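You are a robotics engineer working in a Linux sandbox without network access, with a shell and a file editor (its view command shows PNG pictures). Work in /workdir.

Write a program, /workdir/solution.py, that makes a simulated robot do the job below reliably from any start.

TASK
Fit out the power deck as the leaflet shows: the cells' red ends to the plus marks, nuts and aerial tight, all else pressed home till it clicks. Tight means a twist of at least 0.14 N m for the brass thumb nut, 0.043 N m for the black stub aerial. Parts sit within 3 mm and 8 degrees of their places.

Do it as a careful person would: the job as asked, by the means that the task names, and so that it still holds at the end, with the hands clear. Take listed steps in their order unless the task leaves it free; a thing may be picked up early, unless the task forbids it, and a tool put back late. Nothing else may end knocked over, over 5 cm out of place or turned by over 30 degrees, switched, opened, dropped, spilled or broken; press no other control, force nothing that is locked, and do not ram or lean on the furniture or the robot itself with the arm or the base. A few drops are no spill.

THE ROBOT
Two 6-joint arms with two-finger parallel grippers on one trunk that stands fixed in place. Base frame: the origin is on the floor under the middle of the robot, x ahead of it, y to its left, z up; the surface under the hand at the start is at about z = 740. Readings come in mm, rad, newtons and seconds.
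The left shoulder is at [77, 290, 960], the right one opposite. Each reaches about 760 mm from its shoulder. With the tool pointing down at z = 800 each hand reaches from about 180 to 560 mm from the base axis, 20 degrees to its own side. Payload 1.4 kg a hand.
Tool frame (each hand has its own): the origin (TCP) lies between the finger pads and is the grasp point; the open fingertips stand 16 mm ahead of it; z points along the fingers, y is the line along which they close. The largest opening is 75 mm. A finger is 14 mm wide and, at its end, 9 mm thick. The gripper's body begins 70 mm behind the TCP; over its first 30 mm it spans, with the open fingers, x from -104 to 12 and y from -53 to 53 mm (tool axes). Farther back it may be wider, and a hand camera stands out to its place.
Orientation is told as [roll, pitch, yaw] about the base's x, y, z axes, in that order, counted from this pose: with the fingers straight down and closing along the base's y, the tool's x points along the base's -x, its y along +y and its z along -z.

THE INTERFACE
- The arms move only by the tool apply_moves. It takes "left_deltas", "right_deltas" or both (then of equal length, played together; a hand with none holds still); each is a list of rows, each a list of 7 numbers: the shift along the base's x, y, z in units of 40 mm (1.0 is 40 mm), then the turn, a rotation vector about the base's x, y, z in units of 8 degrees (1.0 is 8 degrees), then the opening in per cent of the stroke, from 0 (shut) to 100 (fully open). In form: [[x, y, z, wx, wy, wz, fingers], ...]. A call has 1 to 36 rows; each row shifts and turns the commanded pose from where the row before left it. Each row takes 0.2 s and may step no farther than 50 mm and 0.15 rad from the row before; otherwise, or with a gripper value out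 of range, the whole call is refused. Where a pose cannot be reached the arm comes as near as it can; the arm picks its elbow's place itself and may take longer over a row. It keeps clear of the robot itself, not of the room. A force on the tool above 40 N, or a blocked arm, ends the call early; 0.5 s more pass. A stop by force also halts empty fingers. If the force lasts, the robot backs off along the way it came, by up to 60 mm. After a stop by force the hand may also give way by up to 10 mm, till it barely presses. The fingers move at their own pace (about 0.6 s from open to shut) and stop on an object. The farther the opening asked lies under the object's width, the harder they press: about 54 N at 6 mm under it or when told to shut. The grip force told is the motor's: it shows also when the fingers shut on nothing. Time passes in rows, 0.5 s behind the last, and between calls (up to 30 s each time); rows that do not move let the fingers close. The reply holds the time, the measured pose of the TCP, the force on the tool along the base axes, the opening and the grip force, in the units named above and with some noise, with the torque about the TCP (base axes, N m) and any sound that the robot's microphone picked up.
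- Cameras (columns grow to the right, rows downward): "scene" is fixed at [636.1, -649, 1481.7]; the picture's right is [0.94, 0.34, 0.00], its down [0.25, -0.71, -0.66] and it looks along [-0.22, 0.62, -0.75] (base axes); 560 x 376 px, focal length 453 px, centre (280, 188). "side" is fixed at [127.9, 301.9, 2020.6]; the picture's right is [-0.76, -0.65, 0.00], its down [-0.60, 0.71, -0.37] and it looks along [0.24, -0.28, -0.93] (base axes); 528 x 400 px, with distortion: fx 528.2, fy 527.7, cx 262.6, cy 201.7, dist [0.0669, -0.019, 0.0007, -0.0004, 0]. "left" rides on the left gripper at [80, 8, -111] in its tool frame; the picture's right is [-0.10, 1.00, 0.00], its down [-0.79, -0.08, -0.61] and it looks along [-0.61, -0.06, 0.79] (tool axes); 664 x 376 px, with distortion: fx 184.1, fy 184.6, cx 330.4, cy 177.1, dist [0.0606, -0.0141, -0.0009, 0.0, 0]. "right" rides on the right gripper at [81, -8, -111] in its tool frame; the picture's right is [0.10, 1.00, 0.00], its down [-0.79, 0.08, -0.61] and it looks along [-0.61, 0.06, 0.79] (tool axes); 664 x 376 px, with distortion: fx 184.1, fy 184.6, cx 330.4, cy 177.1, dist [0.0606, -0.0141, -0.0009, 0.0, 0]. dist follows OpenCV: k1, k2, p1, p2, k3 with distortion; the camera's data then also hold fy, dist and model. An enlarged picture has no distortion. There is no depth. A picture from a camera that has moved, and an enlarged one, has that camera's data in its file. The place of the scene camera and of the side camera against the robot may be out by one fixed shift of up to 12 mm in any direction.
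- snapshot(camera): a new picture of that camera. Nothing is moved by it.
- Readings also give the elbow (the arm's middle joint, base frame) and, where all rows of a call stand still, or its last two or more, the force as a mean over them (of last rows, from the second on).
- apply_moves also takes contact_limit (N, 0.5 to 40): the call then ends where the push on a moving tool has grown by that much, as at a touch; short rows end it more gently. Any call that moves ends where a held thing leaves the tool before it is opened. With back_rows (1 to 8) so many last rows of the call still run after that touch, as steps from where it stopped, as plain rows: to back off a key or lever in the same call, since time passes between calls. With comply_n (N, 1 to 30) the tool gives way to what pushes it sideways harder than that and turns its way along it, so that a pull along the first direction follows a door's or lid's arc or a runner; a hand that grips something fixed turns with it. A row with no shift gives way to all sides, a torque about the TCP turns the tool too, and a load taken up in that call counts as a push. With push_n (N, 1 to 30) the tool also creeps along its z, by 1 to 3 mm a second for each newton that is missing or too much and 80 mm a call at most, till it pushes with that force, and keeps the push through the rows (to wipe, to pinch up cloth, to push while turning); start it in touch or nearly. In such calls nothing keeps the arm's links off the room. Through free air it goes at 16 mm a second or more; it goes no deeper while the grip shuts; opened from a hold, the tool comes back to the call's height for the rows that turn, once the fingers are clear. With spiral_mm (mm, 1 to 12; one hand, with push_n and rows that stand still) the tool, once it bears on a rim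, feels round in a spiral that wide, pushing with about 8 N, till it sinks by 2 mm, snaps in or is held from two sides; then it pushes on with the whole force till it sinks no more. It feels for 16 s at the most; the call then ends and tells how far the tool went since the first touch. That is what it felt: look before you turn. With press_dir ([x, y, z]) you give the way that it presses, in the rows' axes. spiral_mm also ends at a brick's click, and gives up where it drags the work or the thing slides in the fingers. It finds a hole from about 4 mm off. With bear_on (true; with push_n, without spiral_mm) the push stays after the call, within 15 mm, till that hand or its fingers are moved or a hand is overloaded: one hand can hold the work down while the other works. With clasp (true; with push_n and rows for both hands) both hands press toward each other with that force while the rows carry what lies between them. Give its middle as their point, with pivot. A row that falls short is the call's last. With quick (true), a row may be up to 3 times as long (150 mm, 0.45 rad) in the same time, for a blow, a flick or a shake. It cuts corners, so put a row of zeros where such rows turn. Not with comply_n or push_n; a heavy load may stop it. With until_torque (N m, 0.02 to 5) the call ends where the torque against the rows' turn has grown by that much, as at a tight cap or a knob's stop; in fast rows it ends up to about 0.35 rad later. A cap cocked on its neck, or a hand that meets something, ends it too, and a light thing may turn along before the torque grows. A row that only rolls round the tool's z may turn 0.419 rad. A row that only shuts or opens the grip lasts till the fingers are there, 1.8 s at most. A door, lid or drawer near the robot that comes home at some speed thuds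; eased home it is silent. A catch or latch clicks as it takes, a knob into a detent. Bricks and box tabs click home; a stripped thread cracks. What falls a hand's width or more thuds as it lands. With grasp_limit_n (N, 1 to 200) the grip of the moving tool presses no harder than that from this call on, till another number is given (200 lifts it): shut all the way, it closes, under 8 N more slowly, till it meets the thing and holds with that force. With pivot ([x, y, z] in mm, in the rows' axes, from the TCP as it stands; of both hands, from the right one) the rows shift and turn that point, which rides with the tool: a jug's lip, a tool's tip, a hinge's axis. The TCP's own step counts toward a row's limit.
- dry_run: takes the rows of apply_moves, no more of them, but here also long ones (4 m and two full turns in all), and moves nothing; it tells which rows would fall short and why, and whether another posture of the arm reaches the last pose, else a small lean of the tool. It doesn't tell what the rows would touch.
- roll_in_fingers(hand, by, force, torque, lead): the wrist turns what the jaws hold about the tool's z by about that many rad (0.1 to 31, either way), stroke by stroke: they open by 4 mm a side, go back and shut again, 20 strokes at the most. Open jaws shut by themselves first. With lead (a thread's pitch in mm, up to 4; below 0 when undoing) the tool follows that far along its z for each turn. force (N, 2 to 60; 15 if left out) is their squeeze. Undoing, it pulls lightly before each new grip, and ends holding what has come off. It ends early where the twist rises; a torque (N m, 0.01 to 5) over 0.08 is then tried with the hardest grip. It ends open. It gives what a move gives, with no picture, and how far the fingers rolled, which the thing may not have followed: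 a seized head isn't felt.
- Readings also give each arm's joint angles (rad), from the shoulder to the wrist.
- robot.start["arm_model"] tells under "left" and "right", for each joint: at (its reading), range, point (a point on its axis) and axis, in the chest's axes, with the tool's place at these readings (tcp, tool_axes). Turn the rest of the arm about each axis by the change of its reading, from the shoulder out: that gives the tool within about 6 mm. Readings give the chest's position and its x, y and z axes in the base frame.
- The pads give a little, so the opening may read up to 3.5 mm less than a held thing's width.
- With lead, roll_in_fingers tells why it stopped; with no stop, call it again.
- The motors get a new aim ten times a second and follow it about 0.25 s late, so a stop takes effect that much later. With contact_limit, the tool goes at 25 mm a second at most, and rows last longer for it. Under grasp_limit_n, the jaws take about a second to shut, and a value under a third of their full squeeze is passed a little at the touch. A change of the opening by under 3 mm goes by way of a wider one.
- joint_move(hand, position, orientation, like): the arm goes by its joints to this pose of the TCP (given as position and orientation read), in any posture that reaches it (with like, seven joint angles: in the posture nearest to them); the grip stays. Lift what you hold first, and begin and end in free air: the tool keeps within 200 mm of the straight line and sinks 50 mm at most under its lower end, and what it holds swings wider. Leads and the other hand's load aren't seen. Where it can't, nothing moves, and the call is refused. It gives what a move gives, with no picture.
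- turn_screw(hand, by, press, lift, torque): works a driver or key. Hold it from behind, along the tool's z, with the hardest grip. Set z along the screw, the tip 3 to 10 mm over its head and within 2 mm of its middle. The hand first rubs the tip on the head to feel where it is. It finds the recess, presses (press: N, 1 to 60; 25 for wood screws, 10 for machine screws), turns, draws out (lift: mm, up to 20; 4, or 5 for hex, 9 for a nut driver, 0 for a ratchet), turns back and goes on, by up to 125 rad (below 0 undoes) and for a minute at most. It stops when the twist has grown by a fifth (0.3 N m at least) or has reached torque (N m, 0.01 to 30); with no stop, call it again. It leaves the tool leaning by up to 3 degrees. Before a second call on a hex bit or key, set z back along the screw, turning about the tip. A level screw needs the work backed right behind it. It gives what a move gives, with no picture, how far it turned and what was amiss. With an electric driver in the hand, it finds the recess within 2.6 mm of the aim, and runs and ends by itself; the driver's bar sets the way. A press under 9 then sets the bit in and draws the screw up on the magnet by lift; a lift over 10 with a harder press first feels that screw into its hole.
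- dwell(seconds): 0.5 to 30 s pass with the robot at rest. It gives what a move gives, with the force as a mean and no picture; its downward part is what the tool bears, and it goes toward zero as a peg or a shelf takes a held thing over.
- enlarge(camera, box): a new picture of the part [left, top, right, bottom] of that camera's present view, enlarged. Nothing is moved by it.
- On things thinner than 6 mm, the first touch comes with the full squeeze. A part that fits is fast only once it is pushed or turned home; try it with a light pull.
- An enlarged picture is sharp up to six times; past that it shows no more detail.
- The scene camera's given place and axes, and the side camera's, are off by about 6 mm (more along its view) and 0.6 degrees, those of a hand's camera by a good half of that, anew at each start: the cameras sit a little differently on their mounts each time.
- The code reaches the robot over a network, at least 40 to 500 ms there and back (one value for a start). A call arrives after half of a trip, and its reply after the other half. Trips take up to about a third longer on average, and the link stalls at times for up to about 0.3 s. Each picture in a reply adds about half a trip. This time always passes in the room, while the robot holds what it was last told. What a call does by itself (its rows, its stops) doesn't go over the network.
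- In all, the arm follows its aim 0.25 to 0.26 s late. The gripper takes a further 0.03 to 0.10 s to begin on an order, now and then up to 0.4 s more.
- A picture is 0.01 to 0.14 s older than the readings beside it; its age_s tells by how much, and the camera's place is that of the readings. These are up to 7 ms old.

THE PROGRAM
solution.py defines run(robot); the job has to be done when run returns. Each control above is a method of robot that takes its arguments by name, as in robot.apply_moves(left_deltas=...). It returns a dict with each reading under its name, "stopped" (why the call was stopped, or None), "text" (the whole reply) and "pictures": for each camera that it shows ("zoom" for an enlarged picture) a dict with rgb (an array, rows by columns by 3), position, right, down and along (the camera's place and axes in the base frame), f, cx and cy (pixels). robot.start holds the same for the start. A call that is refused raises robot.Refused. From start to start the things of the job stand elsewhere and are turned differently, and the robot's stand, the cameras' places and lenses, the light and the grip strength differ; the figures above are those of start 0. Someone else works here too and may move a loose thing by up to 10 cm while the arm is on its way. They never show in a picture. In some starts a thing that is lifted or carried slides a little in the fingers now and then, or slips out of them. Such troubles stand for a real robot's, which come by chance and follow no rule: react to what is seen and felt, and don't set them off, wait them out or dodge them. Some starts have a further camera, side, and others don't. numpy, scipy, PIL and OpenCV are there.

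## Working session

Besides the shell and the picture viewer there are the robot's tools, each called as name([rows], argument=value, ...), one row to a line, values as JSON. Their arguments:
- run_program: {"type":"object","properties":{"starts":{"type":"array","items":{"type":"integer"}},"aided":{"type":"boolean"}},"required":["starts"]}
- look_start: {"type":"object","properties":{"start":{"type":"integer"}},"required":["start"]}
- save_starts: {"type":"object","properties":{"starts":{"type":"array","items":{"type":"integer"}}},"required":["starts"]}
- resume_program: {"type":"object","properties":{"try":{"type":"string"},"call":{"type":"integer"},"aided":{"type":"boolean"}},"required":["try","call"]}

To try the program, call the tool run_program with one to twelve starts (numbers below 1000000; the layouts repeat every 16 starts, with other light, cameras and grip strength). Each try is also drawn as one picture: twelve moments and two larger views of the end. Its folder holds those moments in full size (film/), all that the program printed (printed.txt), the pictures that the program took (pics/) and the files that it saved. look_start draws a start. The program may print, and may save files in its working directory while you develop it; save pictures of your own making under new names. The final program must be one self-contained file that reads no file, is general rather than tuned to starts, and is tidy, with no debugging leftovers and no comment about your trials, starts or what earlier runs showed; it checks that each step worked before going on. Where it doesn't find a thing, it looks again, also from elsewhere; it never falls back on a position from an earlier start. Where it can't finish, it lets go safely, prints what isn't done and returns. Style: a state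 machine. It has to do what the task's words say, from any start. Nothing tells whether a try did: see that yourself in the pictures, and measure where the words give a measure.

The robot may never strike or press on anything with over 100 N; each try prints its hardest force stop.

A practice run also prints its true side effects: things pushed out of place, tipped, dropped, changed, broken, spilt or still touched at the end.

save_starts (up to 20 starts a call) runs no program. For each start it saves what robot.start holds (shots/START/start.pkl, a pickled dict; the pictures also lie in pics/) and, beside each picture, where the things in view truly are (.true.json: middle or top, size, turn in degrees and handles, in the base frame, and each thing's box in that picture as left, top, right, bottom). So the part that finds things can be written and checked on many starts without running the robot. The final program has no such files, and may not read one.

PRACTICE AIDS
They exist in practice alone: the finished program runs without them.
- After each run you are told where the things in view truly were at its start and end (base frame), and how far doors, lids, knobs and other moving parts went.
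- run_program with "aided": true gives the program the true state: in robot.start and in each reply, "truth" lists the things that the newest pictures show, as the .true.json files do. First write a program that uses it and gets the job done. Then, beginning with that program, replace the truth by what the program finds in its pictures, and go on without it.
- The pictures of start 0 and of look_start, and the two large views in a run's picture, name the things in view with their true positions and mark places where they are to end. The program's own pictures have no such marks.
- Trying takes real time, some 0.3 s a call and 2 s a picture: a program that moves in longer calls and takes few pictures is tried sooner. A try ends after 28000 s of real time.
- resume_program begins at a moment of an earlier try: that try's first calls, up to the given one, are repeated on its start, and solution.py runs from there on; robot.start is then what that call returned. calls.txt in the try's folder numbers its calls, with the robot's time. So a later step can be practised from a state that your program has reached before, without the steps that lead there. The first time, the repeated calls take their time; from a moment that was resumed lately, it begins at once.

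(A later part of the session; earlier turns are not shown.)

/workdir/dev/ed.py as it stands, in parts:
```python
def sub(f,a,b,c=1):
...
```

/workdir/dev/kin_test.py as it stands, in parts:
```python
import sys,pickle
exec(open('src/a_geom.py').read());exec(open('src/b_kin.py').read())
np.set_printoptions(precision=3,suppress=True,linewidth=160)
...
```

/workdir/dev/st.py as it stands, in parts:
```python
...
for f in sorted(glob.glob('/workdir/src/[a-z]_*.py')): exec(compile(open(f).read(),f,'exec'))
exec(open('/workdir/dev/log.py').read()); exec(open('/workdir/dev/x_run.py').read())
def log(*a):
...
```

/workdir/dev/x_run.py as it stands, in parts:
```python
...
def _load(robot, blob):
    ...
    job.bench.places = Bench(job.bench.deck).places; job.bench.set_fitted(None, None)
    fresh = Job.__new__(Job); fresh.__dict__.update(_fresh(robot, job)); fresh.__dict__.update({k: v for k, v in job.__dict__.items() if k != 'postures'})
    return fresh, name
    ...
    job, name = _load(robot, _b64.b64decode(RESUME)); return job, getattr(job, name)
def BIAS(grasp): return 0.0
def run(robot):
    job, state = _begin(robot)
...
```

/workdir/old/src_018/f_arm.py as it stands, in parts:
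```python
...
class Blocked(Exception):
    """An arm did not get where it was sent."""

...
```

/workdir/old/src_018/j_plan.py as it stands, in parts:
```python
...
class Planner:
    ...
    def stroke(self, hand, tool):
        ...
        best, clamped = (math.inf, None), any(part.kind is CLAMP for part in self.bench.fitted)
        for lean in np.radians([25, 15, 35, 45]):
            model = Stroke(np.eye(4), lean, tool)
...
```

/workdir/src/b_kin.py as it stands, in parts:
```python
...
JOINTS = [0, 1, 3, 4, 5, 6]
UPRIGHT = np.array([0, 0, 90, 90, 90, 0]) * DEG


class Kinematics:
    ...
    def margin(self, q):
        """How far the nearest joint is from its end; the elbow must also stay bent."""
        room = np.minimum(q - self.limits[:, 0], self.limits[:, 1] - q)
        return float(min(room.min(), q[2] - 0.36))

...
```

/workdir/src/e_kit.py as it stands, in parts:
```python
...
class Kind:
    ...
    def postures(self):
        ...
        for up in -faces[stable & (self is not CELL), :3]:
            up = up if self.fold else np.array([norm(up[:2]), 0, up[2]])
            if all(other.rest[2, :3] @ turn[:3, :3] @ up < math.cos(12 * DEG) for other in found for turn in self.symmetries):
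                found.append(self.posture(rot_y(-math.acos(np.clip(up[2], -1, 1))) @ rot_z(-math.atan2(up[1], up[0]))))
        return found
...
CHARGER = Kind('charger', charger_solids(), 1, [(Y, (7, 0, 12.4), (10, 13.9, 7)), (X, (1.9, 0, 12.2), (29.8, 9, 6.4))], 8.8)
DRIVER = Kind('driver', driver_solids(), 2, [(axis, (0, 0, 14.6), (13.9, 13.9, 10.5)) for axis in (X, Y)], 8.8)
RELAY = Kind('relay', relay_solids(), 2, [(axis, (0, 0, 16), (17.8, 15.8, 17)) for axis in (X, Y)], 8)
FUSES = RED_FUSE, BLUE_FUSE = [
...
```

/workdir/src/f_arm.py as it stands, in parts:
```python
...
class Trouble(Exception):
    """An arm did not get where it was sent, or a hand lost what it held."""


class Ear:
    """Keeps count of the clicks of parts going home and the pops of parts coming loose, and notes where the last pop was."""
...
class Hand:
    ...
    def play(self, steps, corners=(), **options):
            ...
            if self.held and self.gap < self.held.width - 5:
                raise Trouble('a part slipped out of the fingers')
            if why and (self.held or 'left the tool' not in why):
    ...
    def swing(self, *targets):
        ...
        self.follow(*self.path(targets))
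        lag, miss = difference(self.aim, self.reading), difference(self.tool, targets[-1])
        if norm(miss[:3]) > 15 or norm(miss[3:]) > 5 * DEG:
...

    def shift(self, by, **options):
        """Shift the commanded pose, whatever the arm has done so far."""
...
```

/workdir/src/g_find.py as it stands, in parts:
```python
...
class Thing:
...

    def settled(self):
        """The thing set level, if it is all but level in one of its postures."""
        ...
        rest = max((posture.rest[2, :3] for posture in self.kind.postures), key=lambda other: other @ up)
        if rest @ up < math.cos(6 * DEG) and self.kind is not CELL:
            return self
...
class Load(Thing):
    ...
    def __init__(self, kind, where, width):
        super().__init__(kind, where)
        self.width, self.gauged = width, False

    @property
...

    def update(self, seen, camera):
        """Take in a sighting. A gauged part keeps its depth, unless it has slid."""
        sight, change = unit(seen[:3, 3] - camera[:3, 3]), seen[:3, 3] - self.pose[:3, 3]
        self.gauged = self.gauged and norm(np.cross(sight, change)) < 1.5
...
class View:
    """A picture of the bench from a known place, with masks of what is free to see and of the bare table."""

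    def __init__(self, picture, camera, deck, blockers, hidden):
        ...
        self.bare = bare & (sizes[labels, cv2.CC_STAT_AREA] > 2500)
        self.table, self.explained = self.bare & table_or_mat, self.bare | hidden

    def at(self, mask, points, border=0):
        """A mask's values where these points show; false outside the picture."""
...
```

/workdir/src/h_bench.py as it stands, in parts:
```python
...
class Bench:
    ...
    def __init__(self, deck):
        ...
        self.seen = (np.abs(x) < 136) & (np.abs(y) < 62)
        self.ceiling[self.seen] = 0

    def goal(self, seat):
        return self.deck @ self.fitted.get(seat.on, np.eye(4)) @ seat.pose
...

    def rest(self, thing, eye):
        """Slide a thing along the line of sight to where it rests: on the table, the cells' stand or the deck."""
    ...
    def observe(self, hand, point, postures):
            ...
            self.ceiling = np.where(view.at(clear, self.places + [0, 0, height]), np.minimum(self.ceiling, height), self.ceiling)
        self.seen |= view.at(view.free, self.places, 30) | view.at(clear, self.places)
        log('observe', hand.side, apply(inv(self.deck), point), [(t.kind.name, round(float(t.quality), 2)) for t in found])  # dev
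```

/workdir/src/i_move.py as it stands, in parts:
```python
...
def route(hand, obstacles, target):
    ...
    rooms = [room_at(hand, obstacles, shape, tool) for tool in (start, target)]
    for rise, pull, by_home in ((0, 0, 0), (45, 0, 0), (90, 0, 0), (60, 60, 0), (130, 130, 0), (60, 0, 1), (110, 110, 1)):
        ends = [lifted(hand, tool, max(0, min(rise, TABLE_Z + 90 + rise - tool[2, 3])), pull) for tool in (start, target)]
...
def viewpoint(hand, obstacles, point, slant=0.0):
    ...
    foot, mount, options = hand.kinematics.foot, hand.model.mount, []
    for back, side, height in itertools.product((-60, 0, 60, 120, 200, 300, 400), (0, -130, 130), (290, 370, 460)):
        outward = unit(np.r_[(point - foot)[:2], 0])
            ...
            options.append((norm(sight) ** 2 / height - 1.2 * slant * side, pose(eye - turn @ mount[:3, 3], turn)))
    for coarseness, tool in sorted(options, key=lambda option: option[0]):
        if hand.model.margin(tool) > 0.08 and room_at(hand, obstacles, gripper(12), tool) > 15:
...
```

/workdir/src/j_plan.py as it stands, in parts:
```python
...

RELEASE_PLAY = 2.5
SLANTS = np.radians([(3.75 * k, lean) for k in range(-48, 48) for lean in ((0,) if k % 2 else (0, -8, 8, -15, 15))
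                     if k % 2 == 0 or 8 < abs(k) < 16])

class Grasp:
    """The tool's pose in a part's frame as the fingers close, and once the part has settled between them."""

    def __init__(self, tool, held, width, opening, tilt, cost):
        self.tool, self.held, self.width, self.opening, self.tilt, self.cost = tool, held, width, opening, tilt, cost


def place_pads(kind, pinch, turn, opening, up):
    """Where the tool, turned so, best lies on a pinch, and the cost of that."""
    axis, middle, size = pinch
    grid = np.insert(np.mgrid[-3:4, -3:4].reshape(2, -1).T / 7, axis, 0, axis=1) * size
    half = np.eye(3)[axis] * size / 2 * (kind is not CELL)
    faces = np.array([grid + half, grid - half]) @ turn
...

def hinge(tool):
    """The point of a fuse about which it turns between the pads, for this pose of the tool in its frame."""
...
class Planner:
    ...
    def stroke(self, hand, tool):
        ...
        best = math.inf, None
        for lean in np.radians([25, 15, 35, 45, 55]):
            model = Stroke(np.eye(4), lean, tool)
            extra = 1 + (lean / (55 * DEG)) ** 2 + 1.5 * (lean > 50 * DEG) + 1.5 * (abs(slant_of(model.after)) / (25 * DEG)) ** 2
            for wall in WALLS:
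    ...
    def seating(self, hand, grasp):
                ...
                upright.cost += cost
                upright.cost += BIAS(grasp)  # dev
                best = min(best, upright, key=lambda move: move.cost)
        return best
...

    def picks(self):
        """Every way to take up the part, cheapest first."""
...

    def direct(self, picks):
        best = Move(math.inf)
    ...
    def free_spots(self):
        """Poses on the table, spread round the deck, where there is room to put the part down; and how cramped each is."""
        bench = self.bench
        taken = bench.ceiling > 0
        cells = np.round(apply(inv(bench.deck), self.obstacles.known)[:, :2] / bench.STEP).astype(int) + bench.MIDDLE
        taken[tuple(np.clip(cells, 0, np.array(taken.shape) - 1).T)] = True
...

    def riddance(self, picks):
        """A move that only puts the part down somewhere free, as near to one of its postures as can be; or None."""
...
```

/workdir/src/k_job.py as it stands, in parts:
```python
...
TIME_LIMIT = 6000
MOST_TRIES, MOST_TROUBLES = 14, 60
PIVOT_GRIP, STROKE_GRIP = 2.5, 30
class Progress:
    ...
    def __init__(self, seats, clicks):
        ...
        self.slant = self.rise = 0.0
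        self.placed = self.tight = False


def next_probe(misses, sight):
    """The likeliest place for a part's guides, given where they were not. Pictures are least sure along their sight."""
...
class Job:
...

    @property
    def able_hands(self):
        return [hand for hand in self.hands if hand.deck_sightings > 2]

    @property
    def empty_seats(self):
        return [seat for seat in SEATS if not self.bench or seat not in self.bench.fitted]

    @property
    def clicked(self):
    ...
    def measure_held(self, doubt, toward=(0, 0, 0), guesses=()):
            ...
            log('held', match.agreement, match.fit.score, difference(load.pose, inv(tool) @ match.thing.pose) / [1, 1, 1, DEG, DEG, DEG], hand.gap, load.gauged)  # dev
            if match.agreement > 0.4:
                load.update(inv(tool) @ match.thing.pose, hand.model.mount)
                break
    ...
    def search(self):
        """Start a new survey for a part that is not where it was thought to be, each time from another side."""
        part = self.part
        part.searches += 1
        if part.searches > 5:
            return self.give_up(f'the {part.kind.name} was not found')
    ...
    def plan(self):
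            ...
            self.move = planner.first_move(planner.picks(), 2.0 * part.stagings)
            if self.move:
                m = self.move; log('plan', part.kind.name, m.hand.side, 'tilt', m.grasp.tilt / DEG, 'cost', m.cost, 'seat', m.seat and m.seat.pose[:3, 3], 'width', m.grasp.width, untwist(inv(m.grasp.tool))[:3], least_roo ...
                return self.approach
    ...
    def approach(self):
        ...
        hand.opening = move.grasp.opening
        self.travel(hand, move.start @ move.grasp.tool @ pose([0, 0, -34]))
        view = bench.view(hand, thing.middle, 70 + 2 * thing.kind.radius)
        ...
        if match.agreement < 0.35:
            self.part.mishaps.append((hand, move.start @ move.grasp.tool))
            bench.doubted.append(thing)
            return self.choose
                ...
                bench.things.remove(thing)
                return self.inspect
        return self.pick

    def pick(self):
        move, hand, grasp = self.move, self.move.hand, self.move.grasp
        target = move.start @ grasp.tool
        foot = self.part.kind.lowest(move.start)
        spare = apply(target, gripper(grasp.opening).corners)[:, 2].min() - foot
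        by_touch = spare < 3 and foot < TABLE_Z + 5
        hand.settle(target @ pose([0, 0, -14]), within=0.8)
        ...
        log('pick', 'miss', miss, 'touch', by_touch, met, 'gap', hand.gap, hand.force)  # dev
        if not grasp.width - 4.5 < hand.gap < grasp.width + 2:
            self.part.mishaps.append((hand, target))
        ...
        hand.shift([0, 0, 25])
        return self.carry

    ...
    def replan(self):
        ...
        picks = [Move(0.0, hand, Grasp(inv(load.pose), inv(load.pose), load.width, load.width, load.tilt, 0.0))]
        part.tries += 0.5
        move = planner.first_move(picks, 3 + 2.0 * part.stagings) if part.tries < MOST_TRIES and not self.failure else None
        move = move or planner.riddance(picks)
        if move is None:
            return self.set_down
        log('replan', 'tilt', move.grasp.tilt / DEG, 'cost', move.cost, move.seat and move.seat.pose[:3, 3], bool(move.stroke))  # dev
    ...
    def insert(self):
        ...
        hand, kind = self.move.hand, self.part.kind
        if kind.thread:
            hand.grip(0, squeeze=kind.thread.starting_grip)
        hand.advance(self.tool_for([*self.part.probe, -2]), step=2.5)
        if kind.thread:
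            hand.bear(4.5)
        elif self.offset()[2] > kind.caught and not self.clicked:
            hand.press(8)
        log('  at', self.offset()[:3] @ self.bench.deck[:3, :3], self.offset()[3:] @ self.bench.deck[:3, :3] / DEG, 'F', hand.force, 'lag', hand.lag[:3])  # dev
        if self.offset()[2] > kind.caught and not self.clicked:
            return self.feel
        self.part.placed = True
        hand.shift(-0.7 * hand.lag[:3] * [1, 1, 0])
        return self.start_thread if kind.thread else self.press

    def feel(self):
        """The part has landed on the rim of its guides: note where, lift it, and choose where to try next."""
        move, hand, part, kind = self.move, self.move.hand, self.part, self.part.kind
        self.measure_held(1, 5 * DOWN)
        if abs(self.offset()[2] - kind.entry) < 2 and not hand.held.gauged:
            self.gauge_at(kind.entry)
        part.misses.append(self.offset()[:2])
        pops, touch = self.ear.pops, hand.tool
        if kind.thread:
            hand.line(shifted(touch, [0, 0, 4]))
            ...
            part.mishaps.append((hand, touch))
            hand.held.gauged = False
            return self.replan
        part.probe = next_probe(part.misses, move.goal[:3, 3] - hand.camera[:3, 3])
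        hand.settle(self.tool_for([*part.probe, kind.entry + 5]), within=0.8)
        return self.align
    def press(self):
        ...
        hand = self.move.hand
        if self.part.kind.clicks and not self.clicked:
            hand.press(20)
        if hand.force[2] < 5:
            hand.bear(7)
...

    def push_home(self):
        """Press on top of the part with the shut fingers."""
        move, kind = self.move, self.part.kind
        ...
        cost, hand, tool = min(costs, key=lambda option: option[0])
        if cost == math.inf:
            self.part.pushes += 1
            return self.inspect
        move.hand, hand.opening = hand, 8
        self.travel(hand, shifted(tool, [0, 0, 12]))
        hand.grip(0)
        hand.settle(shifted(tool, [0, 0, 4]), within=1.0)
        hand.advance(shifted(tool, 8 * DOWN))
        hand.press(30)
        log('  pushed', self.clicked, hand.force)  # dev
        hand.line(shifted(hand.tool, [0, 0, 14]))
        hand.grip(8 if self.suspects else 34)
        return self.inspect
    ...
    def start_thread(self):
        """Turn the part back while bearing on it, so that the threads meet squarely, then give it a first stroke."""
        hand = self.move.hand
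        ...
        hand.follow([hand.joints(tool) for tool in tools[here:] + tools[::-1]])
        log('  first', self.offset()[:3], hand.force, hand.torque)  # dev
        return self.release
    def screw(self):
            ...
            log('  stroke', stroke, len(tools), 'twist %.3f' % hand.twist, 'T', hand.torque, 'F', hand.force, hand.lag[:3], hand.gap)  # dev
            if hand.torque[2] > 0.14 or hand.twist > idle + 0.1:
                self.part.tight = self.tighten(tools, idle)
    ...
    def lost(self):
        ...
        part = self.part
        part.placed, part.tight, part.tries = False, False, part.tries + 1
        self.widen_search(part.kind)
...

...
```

```bash
cd /workdir; cp -r src old/src_021; cat > /tmp/e1.py <<'EOF'
exec(open('/workdir/dev/ed.py').read())
# kinematics
sub('src/b_kin.py','''        """How far the nearest joint is from its end; the elbow must also stay bent."""
        room = np.minimum(q - self.limits[:, 0], self.limits[:, 1] - q)
        return float(min(room.min(), q[2] - 0.36))''','''        """How far the nearest joint is from its end; the elbow must also stay well bent."""
        room = np.minimum(q - self.limits[:, 0], self.limits[:, 1] - q)
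        return float(min(room.min(), 0.64 * (q[2] - STRAIGHT_ELBOW) ** 2 - 0.08))''')
sub('src/b_kin.py','''UPRIGHT = np.array([0, 0, 90, 90, 90, 0]) * DEG
''','''UPRIGHT = np.array([0, 0, 90, 90, 90, 0]) * DEG
STRAIGHT_ELBOW = 0.24
''')
# arm
sub('src/f_arm.py','''class Ear:''','''class Slip(Trouble):
    """A part has left the fingers."""


class Ear:''')
sub('src/f_arm.py','"""An arm did not get where it was sent, or a hand lost what it held."""','"""An arm did not get where it was sent."""')
sub('src/f_arm.py','''                raise Trouble('a part slipped out of the fingers')''','''                self.held = None
                raise Slip('a part slipped out of the fingers')''')
between('src/f_arm.py','''        lag, miss = difference(self.aim, self.reading), difference(self.tool, targets[-1])''','''    def shift(''','''        if not self.near(targets[-1]):
            self.play([np.zeros(6)] * 4)
        if not self.near(targets[-1]):
            self.aim = self.reading
            raise Trouble('the arm fell short')
        self.aim = moved(self.aim, 0.2 * difference(self.aim, self.reading))

    def near(self, target):
        miss = difference(self.tool, target)
        return norm(miss[:3]) < 15 and norm(miss[3:]) < 5 * DEG

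''')
# kit
sub('src/e_kit.py','for axis in (X, Y)], 8.8)\nRELAY','for axis in (X, Y)], 10.5)\nRELAY')
# find
between('src/g_find.py','''    def settled(self):''','''        if rest @ up < math.cos(6''','''    @property
    def posture(self):
        """That posture of its kind which the thing is nearest to."""
        return max(self.kind.postures, key=lambda posture: posture.rest[2, :3] @ self.pose[2, :3])

    def settled(self):
        """The thing set level, if it is all but level in one of its postures."""
        up, rest = self.pose[2, :3], self.posture.rest[2, :3]
''')
sub('src/g_find.py','''        self.width, self.gauged = width, False
''','''        self.width, self.gauged, self.replans, self.picked_at = width, False, 0, self.middle
''')
sub('src/g_find.py','''    def update(self, seen, camera):
        """Take in a sighting. A gauged part keeps its depth, unless it has slid."""
''','''    def may_lie_at(self, where):
        return norm(apply(where, self.kind.middle) - self.picked_at) < 9 + 0.15 * self.kind.radius

    def update(self, seen, camera):
        """Take in a sighting. A gauged part keeps its depth, unless it has slid."""
''')
sub('src/g_find.py','''        self.table, self.explained = self.bare & table_or_mat, self.bare | hidden
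''','''        self.table, self.explained = self.bare & table_or_mat, self.bare | hidden
        self.mat = self.table & self.free & (warmth < 0)
''')
sub('src/g_find.py','with masks of what is free to see and of the bare table."""','with masks of what is free to see, of the bare table and of its mat."""')
# bench
sub('src/h_bench.py','''        self.ceiling[self.seen] = 0
''','''        self.ceiling[self.seen] = 0
        self.mat = np.zeros_like(self.seen)
''')
sub('src/h_bench.py','''        self.seen |= view.at(view.free, self.places, 30) | view.at(clear, self.places)
''','''        self.seen |= view.at(view.free, self.places, 30) | view.at(clear, self.places)
        self.mat |= view.at(view.mat, self.places)
''')
sub('src/h_bench.py','''    def rest(self, thing, eye):''','''    def hidden_share(self, thing, eye):
        """How much of a thing the deck hides from an eye."""
        points = thing.kind.shape.cloud[::len(thing.kind.shape.cloud) // 12]
        return self.assembly.hides(apply(inv(self.deck) @ thing.pose, points), apply(inv(self.deck), eye), -1).mean()

    def rest(self, thing, eye):''')
# moving
sub('src/i_move.py','((0, 0, 0), (45, 0, 0), (90, 0, 0),','((0, 0, 0), (20, 0, 0), (45, 0, 0), (90, 0, 0),')
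between('src/i_move.py','''    for back, side, height in itertools.product((-60''','''    for coarseness, tool in sorted''','''    for back, side, height, dip in itertools.product((-60, 0, 60, 120, 200, 300, 400), (0, -130, 130), (290, 370, 460), (12, 0, 24)):
        outward = unit(np.r_[(point - foot)[:2], 0])
        eye = point - outward * back + np.cross([0, 0, side], outward) + [0, 0, height]
        facing = rot_z(math.atan2(*(eye - foot)[1::-1]))
        ahead, _, below = (point - eye) @ facing
        turn = facing @ rot_y(-np.clip(math.atan2(ahead, -below) - dip * DEG, -25 * DEG, 50 * DEG)) @ rot_z(slant) @ TOOL_DOWN
        x, _, z = (point - eye) @ turn
        off_middle = abs(math.atan2(-x, z) / DEG - 13)
        if off_middle < 10:
            coarseness = norm(point - eye) ** 2 / height - 1.2 * slant * side + 2 * off_middle
            options.append((coarseness, pose(eye - turn @ mount[:3, 3], turn)))
''')
# planning
sub('src/j_plan.py','RELEASE_PLAY = 2.5\n','RELEASE_PLAY = 2.5\nSTANDOFF = pose([0, 0, -34])\n')
between('src/j_plan.py','''    """The tool's pose in a part's frame as the fingers close''','''def place_pads''','''    """The tool's pose in a part's frame as the fingers close, and once the part has settled between them.

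    A `rough` one will hold the part, but there is no telling just how.
    """

    def __init__(self, tool, held, width, opening, tilt, cost, rough=False):
        self.tool, self.held, self.width, self.opening = tool, held, width, opening
        self.tilt, self.cost, self.rough = tilt, cost, rough


''')
sub('src/j_plan.py','''def hinge(tool):''','''def rough_grasps_at(kind, where):
    """The same for grips that only serve to shift the part: at any heading, and anywhere along it."""
    points, found = apply(where, kind.shape.cloud), []
    foot, top = points[:, 2].min(), points[:, 2].max()
    offsets = [offset for offset in range(-36, 37, 12) if abs(offset) < kind.radius - 10]
    for yaw, tilt, offset in itertools.product(np.radians(range(0, 360, 15)), np.radians([0, 15, -15, 30, -30, 45]), offsets):
        turn = rot_z(yaw) @ rot_y(-tilt) @ TOOL_DOWN
        tool = pose(apply(where, kind.middle) + rot_z(yaw) @ [offset, 0, 0] - 13 * turn[:, 2], turn)
        tool[2, 3] += foot + max(1.2, 0.2 * (top - foot)) - apply(tool, gripper(20).corners)[:, 2].min()
        x, y, z = apply(inv(tool), points).T
        y = y[(np.abs(x) < 7) & (z < 16)]
        if len(y) < 8 or not 5 < np.ptp(y) < 60:
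            continue
        tool, skew = inv(where) @ tool @ pose([0, (y.min() + y.max()) / 2, 0]), math.acos(min(1, np.abs(turn[:, 1] @ where[:3, :3]).max()))
        for play, penalty in ((5.5, 0), (3, 0.5)):
            opening = round(np.ptp(y) + 2 * play)
            if gripper(opening).distance(apply(inv(tool), kind.shape.cloud[::2])).min() > 0.2:
                cost = 1.5 + penalty + (tilt / (40 * DEG)) ** 2 + (skew / (35 * DEG)) ** 2 + (offset / 30) ** 2
                found.append((Grasp(tool, tool, np.ptp(y), opening, abs(tilt), cost, rough=True), where))
    return found


def hinge(tool):''')
sub('src/j_plan.py','''        for lean in np.radians([25, 15, 35, 45, 55]):''','''        for lean in np.radians([25, 15, 35, 45]):''')
sub('src/j_plan.py','''            extra = 1 + (lean / (55 * DEG)) ** 2 + 1.5 * (lean > 50 * DEG) + 1.5 * (abs(slant_of(model.after)) / (25 * DEG)) ** 2''','''            extra = 1 + (lean / (55 * DEG)) ** 2 + 1.5 * (slant_of(model.after) / (14 * DEG)) ** 2''')
sub('src/j_plan.py','''                upright.cost += BIAS(grasp)  # dev
''','')
between('src/j_plan.py','''    def picks(self):''','''    def direct(''','''    def picks(self, ways=grasps_at):
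        """Every way to take up the part, cheapest first. The camera should have the part in sight on the way."""
        moves = [Move(grasp.cost + self.cost(hand, start @ grasp.tool, grasp.opening), hand, grasp, start)
                 for grasp, start in ways(self.kind, self.thing.pose) for hand in self.hands]
        moves = [move for move in moves if move.cost < math.inf]
        for move in moves:
            camera = move.start @ move.grasp.tool @ STANDOFF @ move.hand.model.mount
            move.cost += 4 * self.bench.hidden_share(self.thing, camera[:3, 3]) ** 2
        return sorted(moves, key=lambda move: move.cost)

''')
sub('src/j_plan.py','''        """Poses on the table, spread round the deck, where there is room to put the part down; and how cramped each is."""
        bench = self.bench
        taken = bench.ceiling > 0
''','''        """Poses on the mat, spread round the deck, where there is room to put the part down; and how cramped each is."""
        bench = self.bench
        mat = ndimage.binary_closing(bench.mat, iterations=4)
        taken = (bench.ceiling > 0) | (~mat & (mat.sum() > 1500))
''')
sub('src/j_plan.py','''    def riddance(self, picks):''','''    def shifting(self, limit):
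        """A move that only takes the part to a handier place, in any grip that holds it; None if it costs over `limit`."""
        posture = self.thing.posture
        onward = (lambda *way: self.seating(*way).cost) if posture is self.kind.at_rest else (lambda *_: 8.0)
        move = self.staged(self.picks(rough_grasps_at)[:60], posture, onward, limit)
        return move if move.hand else None

    def riddance(self, picks):''')
# job
J='src/k_job.py'
sub(J,'MOST_TRIES, MOST_TROUBLES = 14, 60','MOST_TRIES, MOST_REPLANS, MOST_TROUBLES = 14, 5, 60')
sub(J,'''        self.placed = self.tight = False

''','''        self.placed = self.tight = False
        self.felt_rise = None

''')
sub(J,'''            if match.agreement > 0.4:
                load.update(''','''            if match.agreement > 0.4 and load.may_lie_at(inv(tool) @ match.thing.pose):
                load.update(''')
between(J,'''        part = self.part
        part.tries += 1
        if part.tries > MOST_TRIES:''','''            if self.move:
''','''        """Decide which hand takes the part, how, and where to."""
        part, thing = self.part, self.thing
        part.tries += 1
        if part.tries > MOST_TRIES:
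            return self.give_up(f'the {part.kind.name} would not go in')
        thing.pose = shifted(thing.pose, [0, 0, max(0, TABLE_Z - thing.kind.lowest(thing.pose))])
        for least_room in (0.3, -1.5, -6):
            planner, reluctance = self.planner(thing, least_room), 2.0 * part.stagings
            self.move = planner.first_move(planner.picks(), reluctance)
            limit = self.move.cost - reluctance if self.move else math.inf
            if limit > 7:
                self.move = planner.shifting(limit) or self.move
''')
sub(J,"'width', m.grasp.width, untwist(inv(m.grasp.tool))[:3], least_room)","'width', m.grasp.width, untwist(inv(m.grasp.tool))[:3], least_room, 'rough' * m.grasp.rough)")
sub(J,'''        self.travel(hand, move.start @ move.grasp.tool @ pose([0, 0, -34]))''','''        planned = move.start @ move.grasp.tool
        self.travel(hand, planned @ STANDOFF)''')
sub(J,'''            self.part.mishaps.append((hand, move.start @ move.grasp.tool))
''','''            self.part.mishaps.append((hand, planned))
''')
sub(J,'''                return self.inspect
        return self.pick

    def pick(self):
''','''                return self.inspect
        target, obstacles = thing.pose @ move.grasp.tool, bench.obstacles(without=thing)
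        room, planned_room = (obstacles.clearance(gripper(hand.opening), tool)[0] for tool in (target, planned))
        reachable = all(hand.model.margin(shifted(target, [0, 0, rise])) > 0 for rise in (0, 30))
        return self.pick if reachable and room > min(0, planned_room) - 1.5 else self.plan

    def pick(self):
        """Close the fingers on the part and lift it."""
''')
between(J,'''        if not grasp.width - 4.5 < hand.gap''','''        return self.carry''','''        least, most = (3, grasp.opening - 3) if grasp.rough else (grasp.width - 4.5, grasp.width + 2)
        if not least < hand.gap < most:
            self.part.mishaps.append((hand, target))
            hand.grip(grasp.opening)
            hand.line(target @ STANDOFF)
            return self.choose
        hand.held = Load(self.part.kind, shifted(inv(grasp.held), -miss * [1, 0, not met]), grasp.width)
        if grasp.rough:
            hand.held.width, hand.held.replans = hand.gap + 1, MOST_REPLANS
        self.bench.things.remove(self.thing)
        self.part.pushes, self.part.felt_rise = 0, None
        hand.shift([0, 0, 25])
''')
sub(J,'''        part.tries += 0.5
        move = planner.first_move(picks, 3 + 2.0 * part.stagings) if part.tries < MOST_TRIES and not self.failure else None
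        move = move or planner.riddance(picks)
''','''        part.tries += 0.5
        load.replans += 1
        hopeful = load.replans <= MOST_REPLANS and part.tries < MOST_TRIES and not self.failure
        move = (hopeful and planner.first_move(picks, 3 + 2.0 * part.stagings)) or planner.riddance(picks)
''')
sub(J,'''            hand.held.gauged = False
            return self.replan
        part.probe''','''            hand.held.gauged = False
            hand.held.replans += 2
            return self.replan
        part.probe''')
sub(J,'''        if self.part.kind.clicks and not self.clicked:
            hand.press(20)
''','''        if self.part.kind.clicks and (not self.clicked or self.offset()[2] > 3):
            hand.press(20)
''')
between(J,'''        if kind.thread:
            home = part.tight and part.rise < 3''','''    def push_home(self):''','''        if kind.thread:
            home = part.tight and part.rise < (7 if move.seat.on else 3)
        elif kind.clicks:
            low = part.rise < 1.8 if part.felt_rise is None else part.felt_rise < 2.8
            home = low and (self.clicked or (there and part.pushes > 1))
        else:
            home = there and part.rise < 2 and norm(offset[3:5]) < 1.5 * DEG
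        if home:
            return self.seated
        if not there:
            return self.lost
        part.pushes += 1
        if kind.thread:
            return self.screw if part.pushes < 5 else self.give_up(f'the {kind.name} would not tighten')
        if part.pushes < 3:
            return self.push_home
        if any(seat.on is move.seat for seat in bench.fitted):
            return self.seated
        self.thing, part.placed = match.thing, False
        bench.things.append(self.thing)
        return self.plan

''')
sub(J,'''        """Press on top of the part with the shut fingers."""''','''        """Press on top of the part with the shut fingers, and feel how high it then stands."""''')
between(J,'''        if cost == math.inf:
            self.part.pushes += 1''','''        hand.line(shifted(hand.tool, [0, 0, 14]))''','''        if cost == math.inf:
            return self.inspect
        move.hand, hand.opening, clicks = hand, 8, self.ear.clicks
        self.travel(hand, shifted(tool, [0, 0, 12]))
        self.bench.view(hand, top, 110)
        hand.grip(0)
        hand.settle(shifted(tool, [0, 0, 4]), within=1.0)
        hand.advance(shifted(tool, 8 * DOWN))
        hand.press(9 if self.ear.clicks > clicks else 23)
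        self.part.felt_rise = self.part.rise + hand.tool[2, 3] - tool[2, 3]
        log('  pushed', self.clicked, self.part.felt_rise, hand.force)  # dev
''')
between(J,'''        """Turn the part back while bearing on it''','''        log('  first',''','''        """Give the part its first turn while bearing on it, so that it stays on its stud."""
        hand = self.move.hand
        start = shifted(hand.tool, [*-self.offset()[:2], -1.5])
        tools = self.turning(hand, start)
        here = min(range(len(tools)), key=lambda k: apart(tools[k], start), default=0)
        log('  span', len(tools), here)  # dev
        hand.follow([hand.joints(tool) for tool in tools[here::-1]])
''')
sub(J,'''            if hand.torque[2] > 0.14 or hand.twist > idle + 0.1:''','''            rolled_off = hand.gap < kind.thread.width - 4 or norm(hand.lag[:2]) > 4
            if rolled_off or hand.torque[2] > 0.14 or hand.twist > idle + 0.1:''')
sub(J,'''        part.placed, part.tight, part.tries = False, False, part.tries + 1
''','''        part.placed, part.tight, part.felt_rise, part.tries = False, False, None, part.tries + 1
''')
sub(J,'''        if load and hand.gap < load.width - 5:
            hand.held = None
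        elif not load and hand.opening < hand.gap - 1:''','''        if not load and hand.opening < hand.gap - 1:''')
sub(J,'''        if hand.held:
            hand.grip(0)
            load.gauged''','''        if load:
            hand.grip(0)
            load.gauged''')
sub(J,'return self.lost if load else self.choose','return self.lost if isinstance(trouble, Slip) else self.choose')
sub('dev/x_run.py','def BIAS(grasp): return 0.0\n','')
sub('dev/x_run.py','''    fresh = Job.__new__''','''    if not hasattr(job.bench, 'mat'): job.bench.mat = np.zeros_like(job.bench.seen)
    fresh = Job.__new__''')
EOF
python3 /tmp/e1.py && cat src/[a-z]_*.py > /tmp/all.py && python3 -m py_compile /tmp/all.py && echo ok; grep -n "no plan\|^[0-9]* plan .*fuse" runs/021_start112/dbg.txt runs/021_start118/dbg.txt runs/021_start124/dbg.txt | cut -c1-190; grep "plan clamp" runs/021_start114/dbg.txt | cut -c1-150
```

```text
ok
runs/021_start112/dbg.txt:492:579 plan blue fuse left tilt 135.0 cost 22.42 seat None width 18.9 [15.69  0.    4.81] -1.5
runs/021_start112/dbg.txt:503:588 plan blue fuse right tilt 67.5 cost 12.79 seat [ -4.  -16.    1.7] width 18.9 [11.16  0.   21.74] -6
runs/021_start112/dbg.txt:512:597 plan blue fuse left tilt 135.0 cost 23.73 seat None width 18.9 [15.69  0.    4.81] -1.5
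runs/021_start112/dbg.txt:523:606 plan blue fuse right tilt 82.5 cost 11.48 seat None width 18.9 [12.08  0.25 17.27] 0.3
runs/021_start112/dbg.txt:532:618 plan blue fuse right tilt 97.5 cost 12.23 seat None width 18.9 [15.08  0.   15.71] 0.3
runs/021_start112/dbg.txt:545:643 plan blue fuse right tilt 41.25 cost 3.38 seat [ -4.  -16.    1.7] width 18.9 [-4.53 -0.   26.3 ] 0.3
runs/021_start112/dbg.txt:603:709 plan red fuse right tilt 90.0 cost 7.2 seat None width 18.9 [-13.7  -0.   14. ] 0.3
runs/021_start112/dbg.txt:616:733 plan red fuse right tilt 41.25 cost 3.86 seat [-26.  -16.    1.7] width 18.9 [-4.53 -0.   26.3 ] 0.3
runs/021_start118/dbg.txt:323:476 plan blue fuse right tilt 105.0 cost 14.79 seat None width 18.9 [-14.73  -0.    11.95] -6
runs/021_start118/dbg.txt:332:485 plan blue fuse right tilt 105.0 cost 16.32 seat None width 18.9 [-14.73  -0.    11.95] -6
runs/021_start118/dbg.txt:341:496 plan blue fuse right tilt 105.0 cost 19.04 seat None width 18.9 [-14.73  -0.    11.95] -6
runs/021_start118/dbg.txt:350:507 plan blue fuse right tilt 105.0 cost 21.67 seat None width 18.9 [-14.73  -0.    11.95] -6
runs/021_start118/dbg.txt:359:518 plan blue fuse right tilt 105.0 cost 23.79 seat None width 18.9 [-14.73  -0.    11.95] -6
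runs/021_start118/dbg.txt:368:529 plan blue fuse right tilt 105.0 cost 25.76 seat None width 18.9 [-14.73  -0.    11.95] -1.5
runs/021_start118/dbg.txt:377:538 plan blue fuse left tilt 142.5 cost 26.04 seat None width 18.9 [12.84  0.    5.13] -6
runs/021_start118/dbg.txt:437:579 plan blue fuse left tilt 142.5 cost 27.68 seat None width 18.9 [12.84  0.    5.13] -6
runs/021_start118/dbg.txt:567:668 plan red fuse right tilt 112.5 cost 8.16 seat None width 18.9 [15.66  0.   10.26] 0.3
runs/021_start118/dbg.txt:580:694 plan red fuse right tilt 41.25 cost 3.86 seat [-26.  -16.    1.7] width 18.9 [-4.53 -0.   26.3 ] 0.3
runs/021_start124/dbg.txt:427:567 plan blue fuse left tilt 90.0 cost 6.78 seat None width 18.9 [13.7  0.  14. ] 0.3
runs/021_start124/dbg.txt:440:591 plan blue fuse left tilt 41.25 cost 3.43 seat [ -4.  -16.    1.7] width 18.9 [-4.53 -0.   26.3 ] 0.3
runs/021_start124/dbg.txt:482:643 no plan red fuse [231.12 351.27 742.84  -1.61   0.88   1.61]
runs/021_start124/dbg.txt:487:645 no plan red fuse [231.39 351.22 742.92  -1.61   0.89   1.61]
runs/021_start124/dbg.txt:492:647 no plan red fuse [231.39 351.22 742.92  -1.61   0.89   1.61]
370 plan clamp right tilt 30.0 cost 6.86 seat [-88.    0.   23.3] width 16.0 [ 7.15  0.64 20.55] 0.3
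390 no plan clamp [ 678.86 -240.88  751.5     2.84   -1.35   -0.  ]
392 plan clamp right tilt 48.75 cost 14.93 seat None width 16.0 [ 8.48 -0.   16.49] 0.3
406 no plan clamp [ 727.64 -231.55  752.33    2.84   -1.35    0.  ]
```

```bash
cd /workdir; cat > /tmp/e2.py <<'EOF'
exec(open('/workdir/dev/ed.py').read())
J='src/k_job.py'
sub(J,'''        hand.press(9 if self.ear.clicks > clicks else 23)
''','''        if self.ear.clicks == clicks:
            hand.press(23)
        hand.press(9)
''')
sub(J,'part.felt_rise < 2.8','part.felt_rise < 3.3')
EOF
python3 /tmp/e2.py; cat > dev/pl.py <<'EOF'
# pl.py run call : replan from a saved 'plan' state
exec(open('/workdir/dev/st.py').read()); import time
for a in sys.argv[1:]:
    run,call=a.split(':'); job=job_at(run,int(call),'plan'); job.part.felt_rise=None
    job.part.tries=1; job.part.mishaps=job.part.mishaps[:int(os.environ.get('M',0))] if 'os' in globals() else []
    t=time.time(); print(job.thing.middle, job.thing.pose[2,:3]); job.plan(); m=job.move
    if m: 
        tool=m.start@m.grasp.tool; print('   tool z',tool[:3,2],'y',tool[:3,1],'margin',m.hand.model.margin(tool),'goal',m.goal[:3,3],'open',m.grasp.opening,'gcost',round(m.grasp.cost,2),'%.1fs'%(time.time()-t))
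EOF
sed -i '2s/$/, os/' dev/pl.py; OPENBLAS_NUM_THREADS=1 python3 dev/pl.py 021_start112:579 021_start112:606 021_start112:709 021_start118:476 021_start118:668 021_start124:643 021_start114:370 021_start114:390 021_start114:406
```

```text
state (579, 'plan', 'blue fuse')
[ 370.31 -194.81  742.93] [-1.  0.  0.]
plan blue fuse right tilt 29.999999999999996 cost 8.443652231761666 seat None width 19.621857070539875 [ 2.5   9.83 17.21] 0.3 rough
   tool z [ 0.    0.5  -0.87] y [-1.  0. -0.] margin 0.7696417471577628 goal [ 504.02 -191.69  742.7 ] open 31 gcost 2.06 4.1s
state (606, 'plan', 'blue fuse')
[ 371.28 -194.63  744.78] [-0.97  0.26 -0.  ]
plan blue fuse right tilt 29.999999999999996 cost 8.426113751350602 seat None width 19.721675704239317 [ 1.88  9.93 15.66] 0.3 rough
   tool z [ 0.    0.5  -0.87] y [-1.  0. -0.] margin 0.7693763706068222 goal [ 504.02 -191.69  742.7 ] open 31 gcost 2.07 3.6s
state (709, 'plan', 'red fuse')
[294.33 -16.22 743.2 ] [-1. -0. -0.]
plan red fuse right tilt 90.0 cost 7.368893565782568 seat None width 18.9 [-13.7  -0.   14. ] 0.3 
   tool z [ 0.  0. -1.] y [0.39 0.92 0.  ] margin 0.776038950109674 goal [ 509.16 -196.54  742.7 ] open 30 gcost 0.34 4.0s
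state (476, 'plan', 'blue fuse')
[221.16 -78.07 742.86] [-1.  0.  0.]
plan blue fuse right tilt 0.0 cost 9.720615420721035 seat None width 24.767946258725175 [-7.58 -6.93 14.8 ] 0.3 rough
   tool z [ 0. -0. -1.] y [-0.97  0.26 -0.  ] margin 0.8334868568340013 goal [ 356.81 -291.82  742.7 ] open 36 gcost 2.69 2.2s
state (668, 'plan', 'red fuse')
[ 564.4  -196.87  742.92] [-1. -0.  0.]
plan red fuse right tilt 112.5 cost 8.328437447282825 seat None width 18.9 [15.66  0.   10.26] 0.3 
   tool z [ 0.31 -0.23 -0.92] y [ 0.59  0.81 -0.  ] margin 0.28298594659074233 goal [ 395.07 -337.14  742.7 ] open 30 gcost 1.3 2.8s
state (643, 'plan', 'red fuse')
[225.93 359.4  742.84] [-1. -0.  0.]
no plan red fuse [231.12 351.27 742.84  -1.61   0.88   1.61]
state (370, 'plan', 'clamp')
[ 684.76 -238.23  749.25] [ 0. -0.  1.]
plan clamp right tilt 45.0 cost 6.896781565181484 seat None width 22.47063334583015 [ 6.66  1.24 19.66] 0.3 rough
   tool z [ 0.68  0.18 -0.71] y [-0.26  0.97  0.  ] margin 0.580163677533021 goal [279.12 215.   740.  ] open 33 gcost 3.19 3.2s
state (390, 'plan', 'clamp')
[ 678.86 -240.88  746.2 ] [-0.  0. -1.]
plan clamp right tilt 45.0 cost 13.962330135866226 seat None width 53.64859318727463 [-9.36 19.31 20.61] 0.3 rough
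   tool z [ 0.5  -0.5  -0.71] y [ 0.71  0.71 -0.  ] margin 0.27514937777919596 goal [ 491.47 -145.77  750.6 ] open 65 gcost 2.95 2.6s
state (406, 'plan', 'clamp')
[ 727.64 -231.55  747.03] [ 0. -0. -1.]
plan clamp right tilt 45.0 cost 14.673605701399541 seat None width 23.433546846158208 [-0.88  1.31 12.12] 0.3 rough
   tool z [ 0.68  0.18 -0.71] y [-0.26  0.97  0.  ] margin 0.1351805420516453 goal [ 491.47 -145.77  750.6 ] open 34 gcost 3.24 1.3s
```

```bash
cd /workdir; cat > /tmp/e3.py <<'EOF'
exec(open('/workdir/dev/ed.py').read())
sub('src/e_kit.py','''            up = up if self.fold else np.array([norm(up[:2]), 0, up[2]])
''','''            up = up if self.fold else np.array([norm(up[:2]), 0, up[2]])
            up = up if len(points) > 1 else np.abs(up)
''')
EOF
python3 /tmp/e3.py; cat > /tmp/q.py <<'EOF'
exec(open('/workdir/dev/st.py').read())
print([p.rest[2,:3].round(2) for p in CLAMP.postures])
job=job_at('021_start124',643,'plan'); P=job.planner(job.thing); h=job.able_hands[0]; print(len(job.able_hands),h.kinematics.foot,h.kinematics.limits, h.model.foot[:3,3])
import collections; c=collections.Counter(); best=[]
for g,s in rough_grasps_at(job.thing.kind,job.thing.pose)+grasps_at(job.thing.kind,job.thing.pose):
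    t=s@g.tool; q=h.kinematics.inverse(inv(h.model.foot)@t)
    if q is None: c['ik']+=1; continue
    k=h.kinematics.margin(q); m=h.model.margin(t); room=np.minimum(q-h.kinematics.limits[:,0],h.kinematics.limits[:,1]-q)
    c['joint%d'%room.argmin() if k<0.04 else 'zone' if m<0 else 'ok %s'%(P.cost(h,t,g.opening)<1e9)]+=1
    if m>0.04: best.append((m,t[:3,2].round(2),t[:3,1].round(2),P.obstacles.clearance(gripper(g.opening),t),P.cost(h,t,g.opening),g.cost,g.rough))
print(c)
for b in best[:12]: print(b)
print([(t.kind.name,t.middle.round()) for t in job.bench.things]); print(len(P.free_spots),[s[0][:2,3].round() for s in P.free_spots[::12]])
EOF
OPENBLAS_NUM_THREADS=1 python3 /tmp/q.py
```

```text
[array([0., 0., 1.]), array([1., 0., 0.])]
state (643, 'plan', 'red fuse')
2 [ 60.2 300.    0. ] [[-2.58  3.02]
 [-1.54  2.06]
 [ 0.03  3.05]
 [-1.54  1.54]
 [ 0.03  3.11]
 [-2.06  2.06]] [ 29.1  -10.92  -2.8 ]
Counter({'zone': 160, 'joint5': 108, 'joint2': 22, 'ik': 6, 'ok False': 4})
(0.7135326857806108, array([-0.35,  0.35, -0.87]), array([0.71, 0.71, 0.  ]), array([-8.51, 16.  ], dtype=float32), inf, np.float64(2.1882213702273234), True)
(0.7135326857806108, array([-0.35,  0.35, -0.87]), array([0.71, 0.71, 0.  ]), array([-8.74, 16.  ], dtype=float32), inf, np.float64(2.6882213702273234), True)
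(0.5004831203039206, array([-0.21,  0.32, -0.92]), array([0.84, 0.54, 0.  ]), array([-7.37, 16.  ], dtype=float32), inf, np.float64(1.2992316366022982), False)
(0.5004831203039206, array([-0.21,  0.32, -0.92]), array([0.84, 0.54, 0.  ]), array([-7.55, 16.  ], dtype=float32), inf, np.float64(1.7992316366022982), False)
[('stand', array([472., 359., 747.])), ('relay', array([691.,  -3., 753.])), ('relay', array([642.,  43., 752.])), ('relay', array([651., -42., 753.])), ('relay', array([664., 307., 752.])), ('arming link', array([622., 130., 757.])), ('receiver', array([448., 413., 758.])), ('aerial', array([582., 382., 771.])), ('red fuse', array([226., 359., 743.])), ('receiver', array([242., 223., 751.]))]
168 [array([358., 416.]), array([531., 250.]), array([447.,  96.]), array([492., 129.]), array([230., 406.]), array([311., 446.]), array([533., 187.]), array([573., 287.]), array([254., 459.]), array([578., 220.]), array([549., 131.]), array([500.,  73.]), array([441., 489.]), array([523., 438.])]
```

```bash
cd /workdir; python3 - <<'EOF'
import json
L=json.load(open('/workdir/dev/layouts.json'))
for k,v in L.items():
    xs=[(round(t['centre'][0]),round(t['centre'][1]),t['name'].split()[-1]) for t in v if t['centre'][0]<270 or t['centre'][0]>600]
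    print(k,xs)
EOF
grep -l "robot itself\|own body\|too near" runs/*/calls.txt runs/*/dbg.txt 2>/dev/null | head; grep -h "said" runs/*/dbg.txt | sed 's/^[0-9]* *said//; s/[0-9]\+/N/g' | cut -c1-90 | sort | uniq -c | sort -rn | head -20
```

```text
0 [(630, -28, 'nut'), (625, -290, 'aerial')]
1 []
2 [(697, -243, 'clamp'), (264, -29, 'driver')]
3 [(218, 82, 'nut'), (251, 202, 'cell')]
4 [(218, -23, 'driver'), (245, -204, 'relay')]
5 [(645, 38, 'nut'), (610, -224, 'driver'), (652, -56, 'link')]
6 [(265, 121, 'nut'), (232, 45, 'cell'), (237, -94, 'fuse'), (224, -228, 'relay')]
7 [(614, 165, 'nut'), (610, 110, 'module'), (619, -281, 'fuse'), (262, 78, 'link')]
8 [(626, 75, 'receiver')]
9 [(613, -240, 'cell'), (618, -379, 'clamp'), (635, -169, 'module')]
10 [(210, -40, 'nut'), (219, 200, 'nut'), (249, -277, 'module'), (246, 129, 'receiver'), (610, -315, 'link')]
11 [(232, -158, 'nut'), (265, 166, 'cell')]
12 [(227, 423, 'nut'), (679, 172, 'cell'), (221, 364, 'fuse'), (658, 301, 'relay'), (234, 227, 'receiver'), (609, 126, 'link')]
13 [(603, -107, 'cell')]
14 [(647, 239, 'nut'), (643, -13, 'driver')]
15 [(242, 16, 'driver'), (260, 122, 'driver'), (677, -209, 'fuse')]
    186   snap
     24  stopped in row N (right hand): the force on the tool passed its limit at N N (the reading
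     24   pop
     19  ["stopped in row N (left hand): the force on the tool changed by as much as was asked; th
     11  stopped in row N (left hand): the held thing left the tool; the commanded pose is now the
      9  ["stopped in row N (right hand): the force on the tool changed by as much as was asked; t
      8  stopped in row N (right hand): the held thing left the tool; the commanded pose is now th
      5  ['stops so far: N, the hardest at N N', "stopped in row N (right hand): the force on the 
      5  ['stopped in row N (left hand): the torque grew by the amount asked; the commanded pose i
      4  ['stops so far: N, the hardest at N N', "stopped in row N (left hand): the force on the t
      2  left hand out of reach, approached as far as the arm can 
      2   thud
      1  stopped in row N (left hand): the force on the tool passed its limit at N N (the readings
      1  right hand out of reach, approached as far as the arm can 
      1  ['stops so far: N, the hardest at N N', 'stopped in row N (right hand): the torque grew b
      1  ['stops so far: N, the hardest at N N', 'stopped in row N (right hand): the force on the 
      1  ['stops so far: N, the hardest at N N', 'stopped in row N (left hand): the held thing lef
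      1  ['stopped in row N (right hand): the torque grew by the amount asked; the commanded pose 
      1  ['stopped in row N (left hand): the held thing left the tool; the commanded pose is now t
      1   thud, thud
```

View /workdir/start0/pics/000_scene.png

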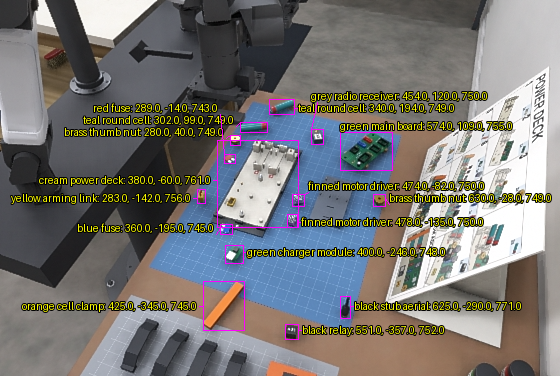

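```bash
cd /workdir; cat > dev/t_dry.py <<'EOF'
def run(robot):
    import pickle
    h = Hand(robot, 'left', Ear()); out = []
    for y in (0, 120, 250, 360, 450):
        for z in (757, 800):
            for yaw, tilt in ((0, 0), (0.8, 0), (1.57, 0), (-0.8, 0), (-1.57, 0), (0, -0.4), (0, 0.4), (1.57, 0.4), (-1.57, 0.4)):
                t = pose([300, y, z], rot_z(yaw) @ rot_y(-tilt) @ TOOL_DOWN); d = difference(h.reading, t)
                rows = [[*(d[:3] / 40).tolist(), *(d[3:] / (8 * DEG)).tolist(), 35]] + [[-6 / 40, 0, 0, 0, 0, 0, 35]] * 35
                r = robot.dry_run(left_deltas=rows); out.append((y, z, yaw, tilt, t, {k: v for k, v in r.items() if k != 'pictures'}))
    pickle.dump((out, {k: v for k, v in robot.start.items() if k != 'pictures'}), open('dry.pkl', 'wb'))
    print(out[0][-1]['text'][:600])
EOF
dev/mk.sh dev/t_dry.py
```

```text
2759 solution.py
```

run_program(starts=[124], aided=true)

```text
start 124: the program ran to its end; ended at 8 s after 90 calls; force stops 0; side effects: none; picture: runs/022_start124/film.png
truly, at the start (base frame, mm): green main board middle [346.0, 536.0, 755.0], turned -35.0 degrees; brass thumb nut middle [227.0, 423.0, 749.0], turned -40.0 degrees; brass thumb nut middle [362.0, 421.0, 749.0], turned 17.0 degrees; teal round cell middle [679.0, 172.0, 749.0], turned 157.0 degrees; teal round cell middle [518.0, 431.0, 749.0], turned -62.0 degrees; orange cell clamp middle [521.0, 243.0, 745.0], turned -6.0 degrees; finned motor driver middle [509.0, 104.0, 750.0], turned 30.0 degrees; finned motor driver middle [431.0, 110.0, 750.0], turned 2.0 degrees; green charger module middle [397.0, 65.0, 748.0], turned -108.0 degrees; red fuse middle [221.0, 364.0, 743.0], turned 121.0 degrees;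 blue fuse middle [480.0, 408.0, 743.0], turned 31.0 degrees; black relay middle [658.0, 301.0, 752.0], turned -48.0 degrees; grey radio receiver middle [234.0, 227.0, 750.0], turned 47.0 degrees; black stub aerial middle [577.0, 378.0, 771.0], turned -140.0 degrees; yellow arming link middle [609.0, 126.0, 756.0], turned -21.0 degrees; cream power deck middle [346.0, 262.0, 761.0], turned -45.0 degrees
truly, at the end (base frame, mm): green main board middle [346.0, 536.0, 755.0], turned -35.0 degrees; brass thumb nut middle [227.0, 423.0, 749.0], turned -40.0 degrees; brass thumb nut middle [362.0, 421.0, 749.0], turned 17.0 degrees; teal round cell middle [679.0, 172.0, 749.0], turned 157.0 degrees; teal round cell middle [518.0, 431.0, 749.0], turned -62.0 degrees; orange cell clamp middle [521.0, 243.0, 745.0], turned -6.0 degrees; finned motor driver middle [509.0, 104.0, 750.0], turned 30.0 degrees; finned motor driver middle [431.0, 110.0, 750.0], turned 2.0 degrees; green charger module middle [397.0, 65.0, 748.0], turned -108.0 degrees; red fuse middle [221.0, 364.0, 743.0], turned 121.0 degrees; blue fuse middle [480.0, 408.0, 743.0], turned 31.0 degrees; black relay middle [658.0, 301.0, 752.0], turned -48.0 degrees; grey radio receiver middle [234.0, 227.0, 750.0], turned 47.0 degrees; black stub aerial middle [577.0, 378.0, 771.0], turned -140.0 degrees; yellow arming link middle [609.0, 126.0, 756.0], turned -21.0 degrees; cream power deck middle [346.0, 262.0, 761.0], turned -45.0 degrees
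left hand would fall short: row 23, 24, 25, 26, 27, 28, 29, 30, 31, 32, 33, 34, 35, 36 (row 23: the arm would meet the robot's body; short by 8.0 mm and 0.0 rad; no clear posture reaches the last pose from here)
```

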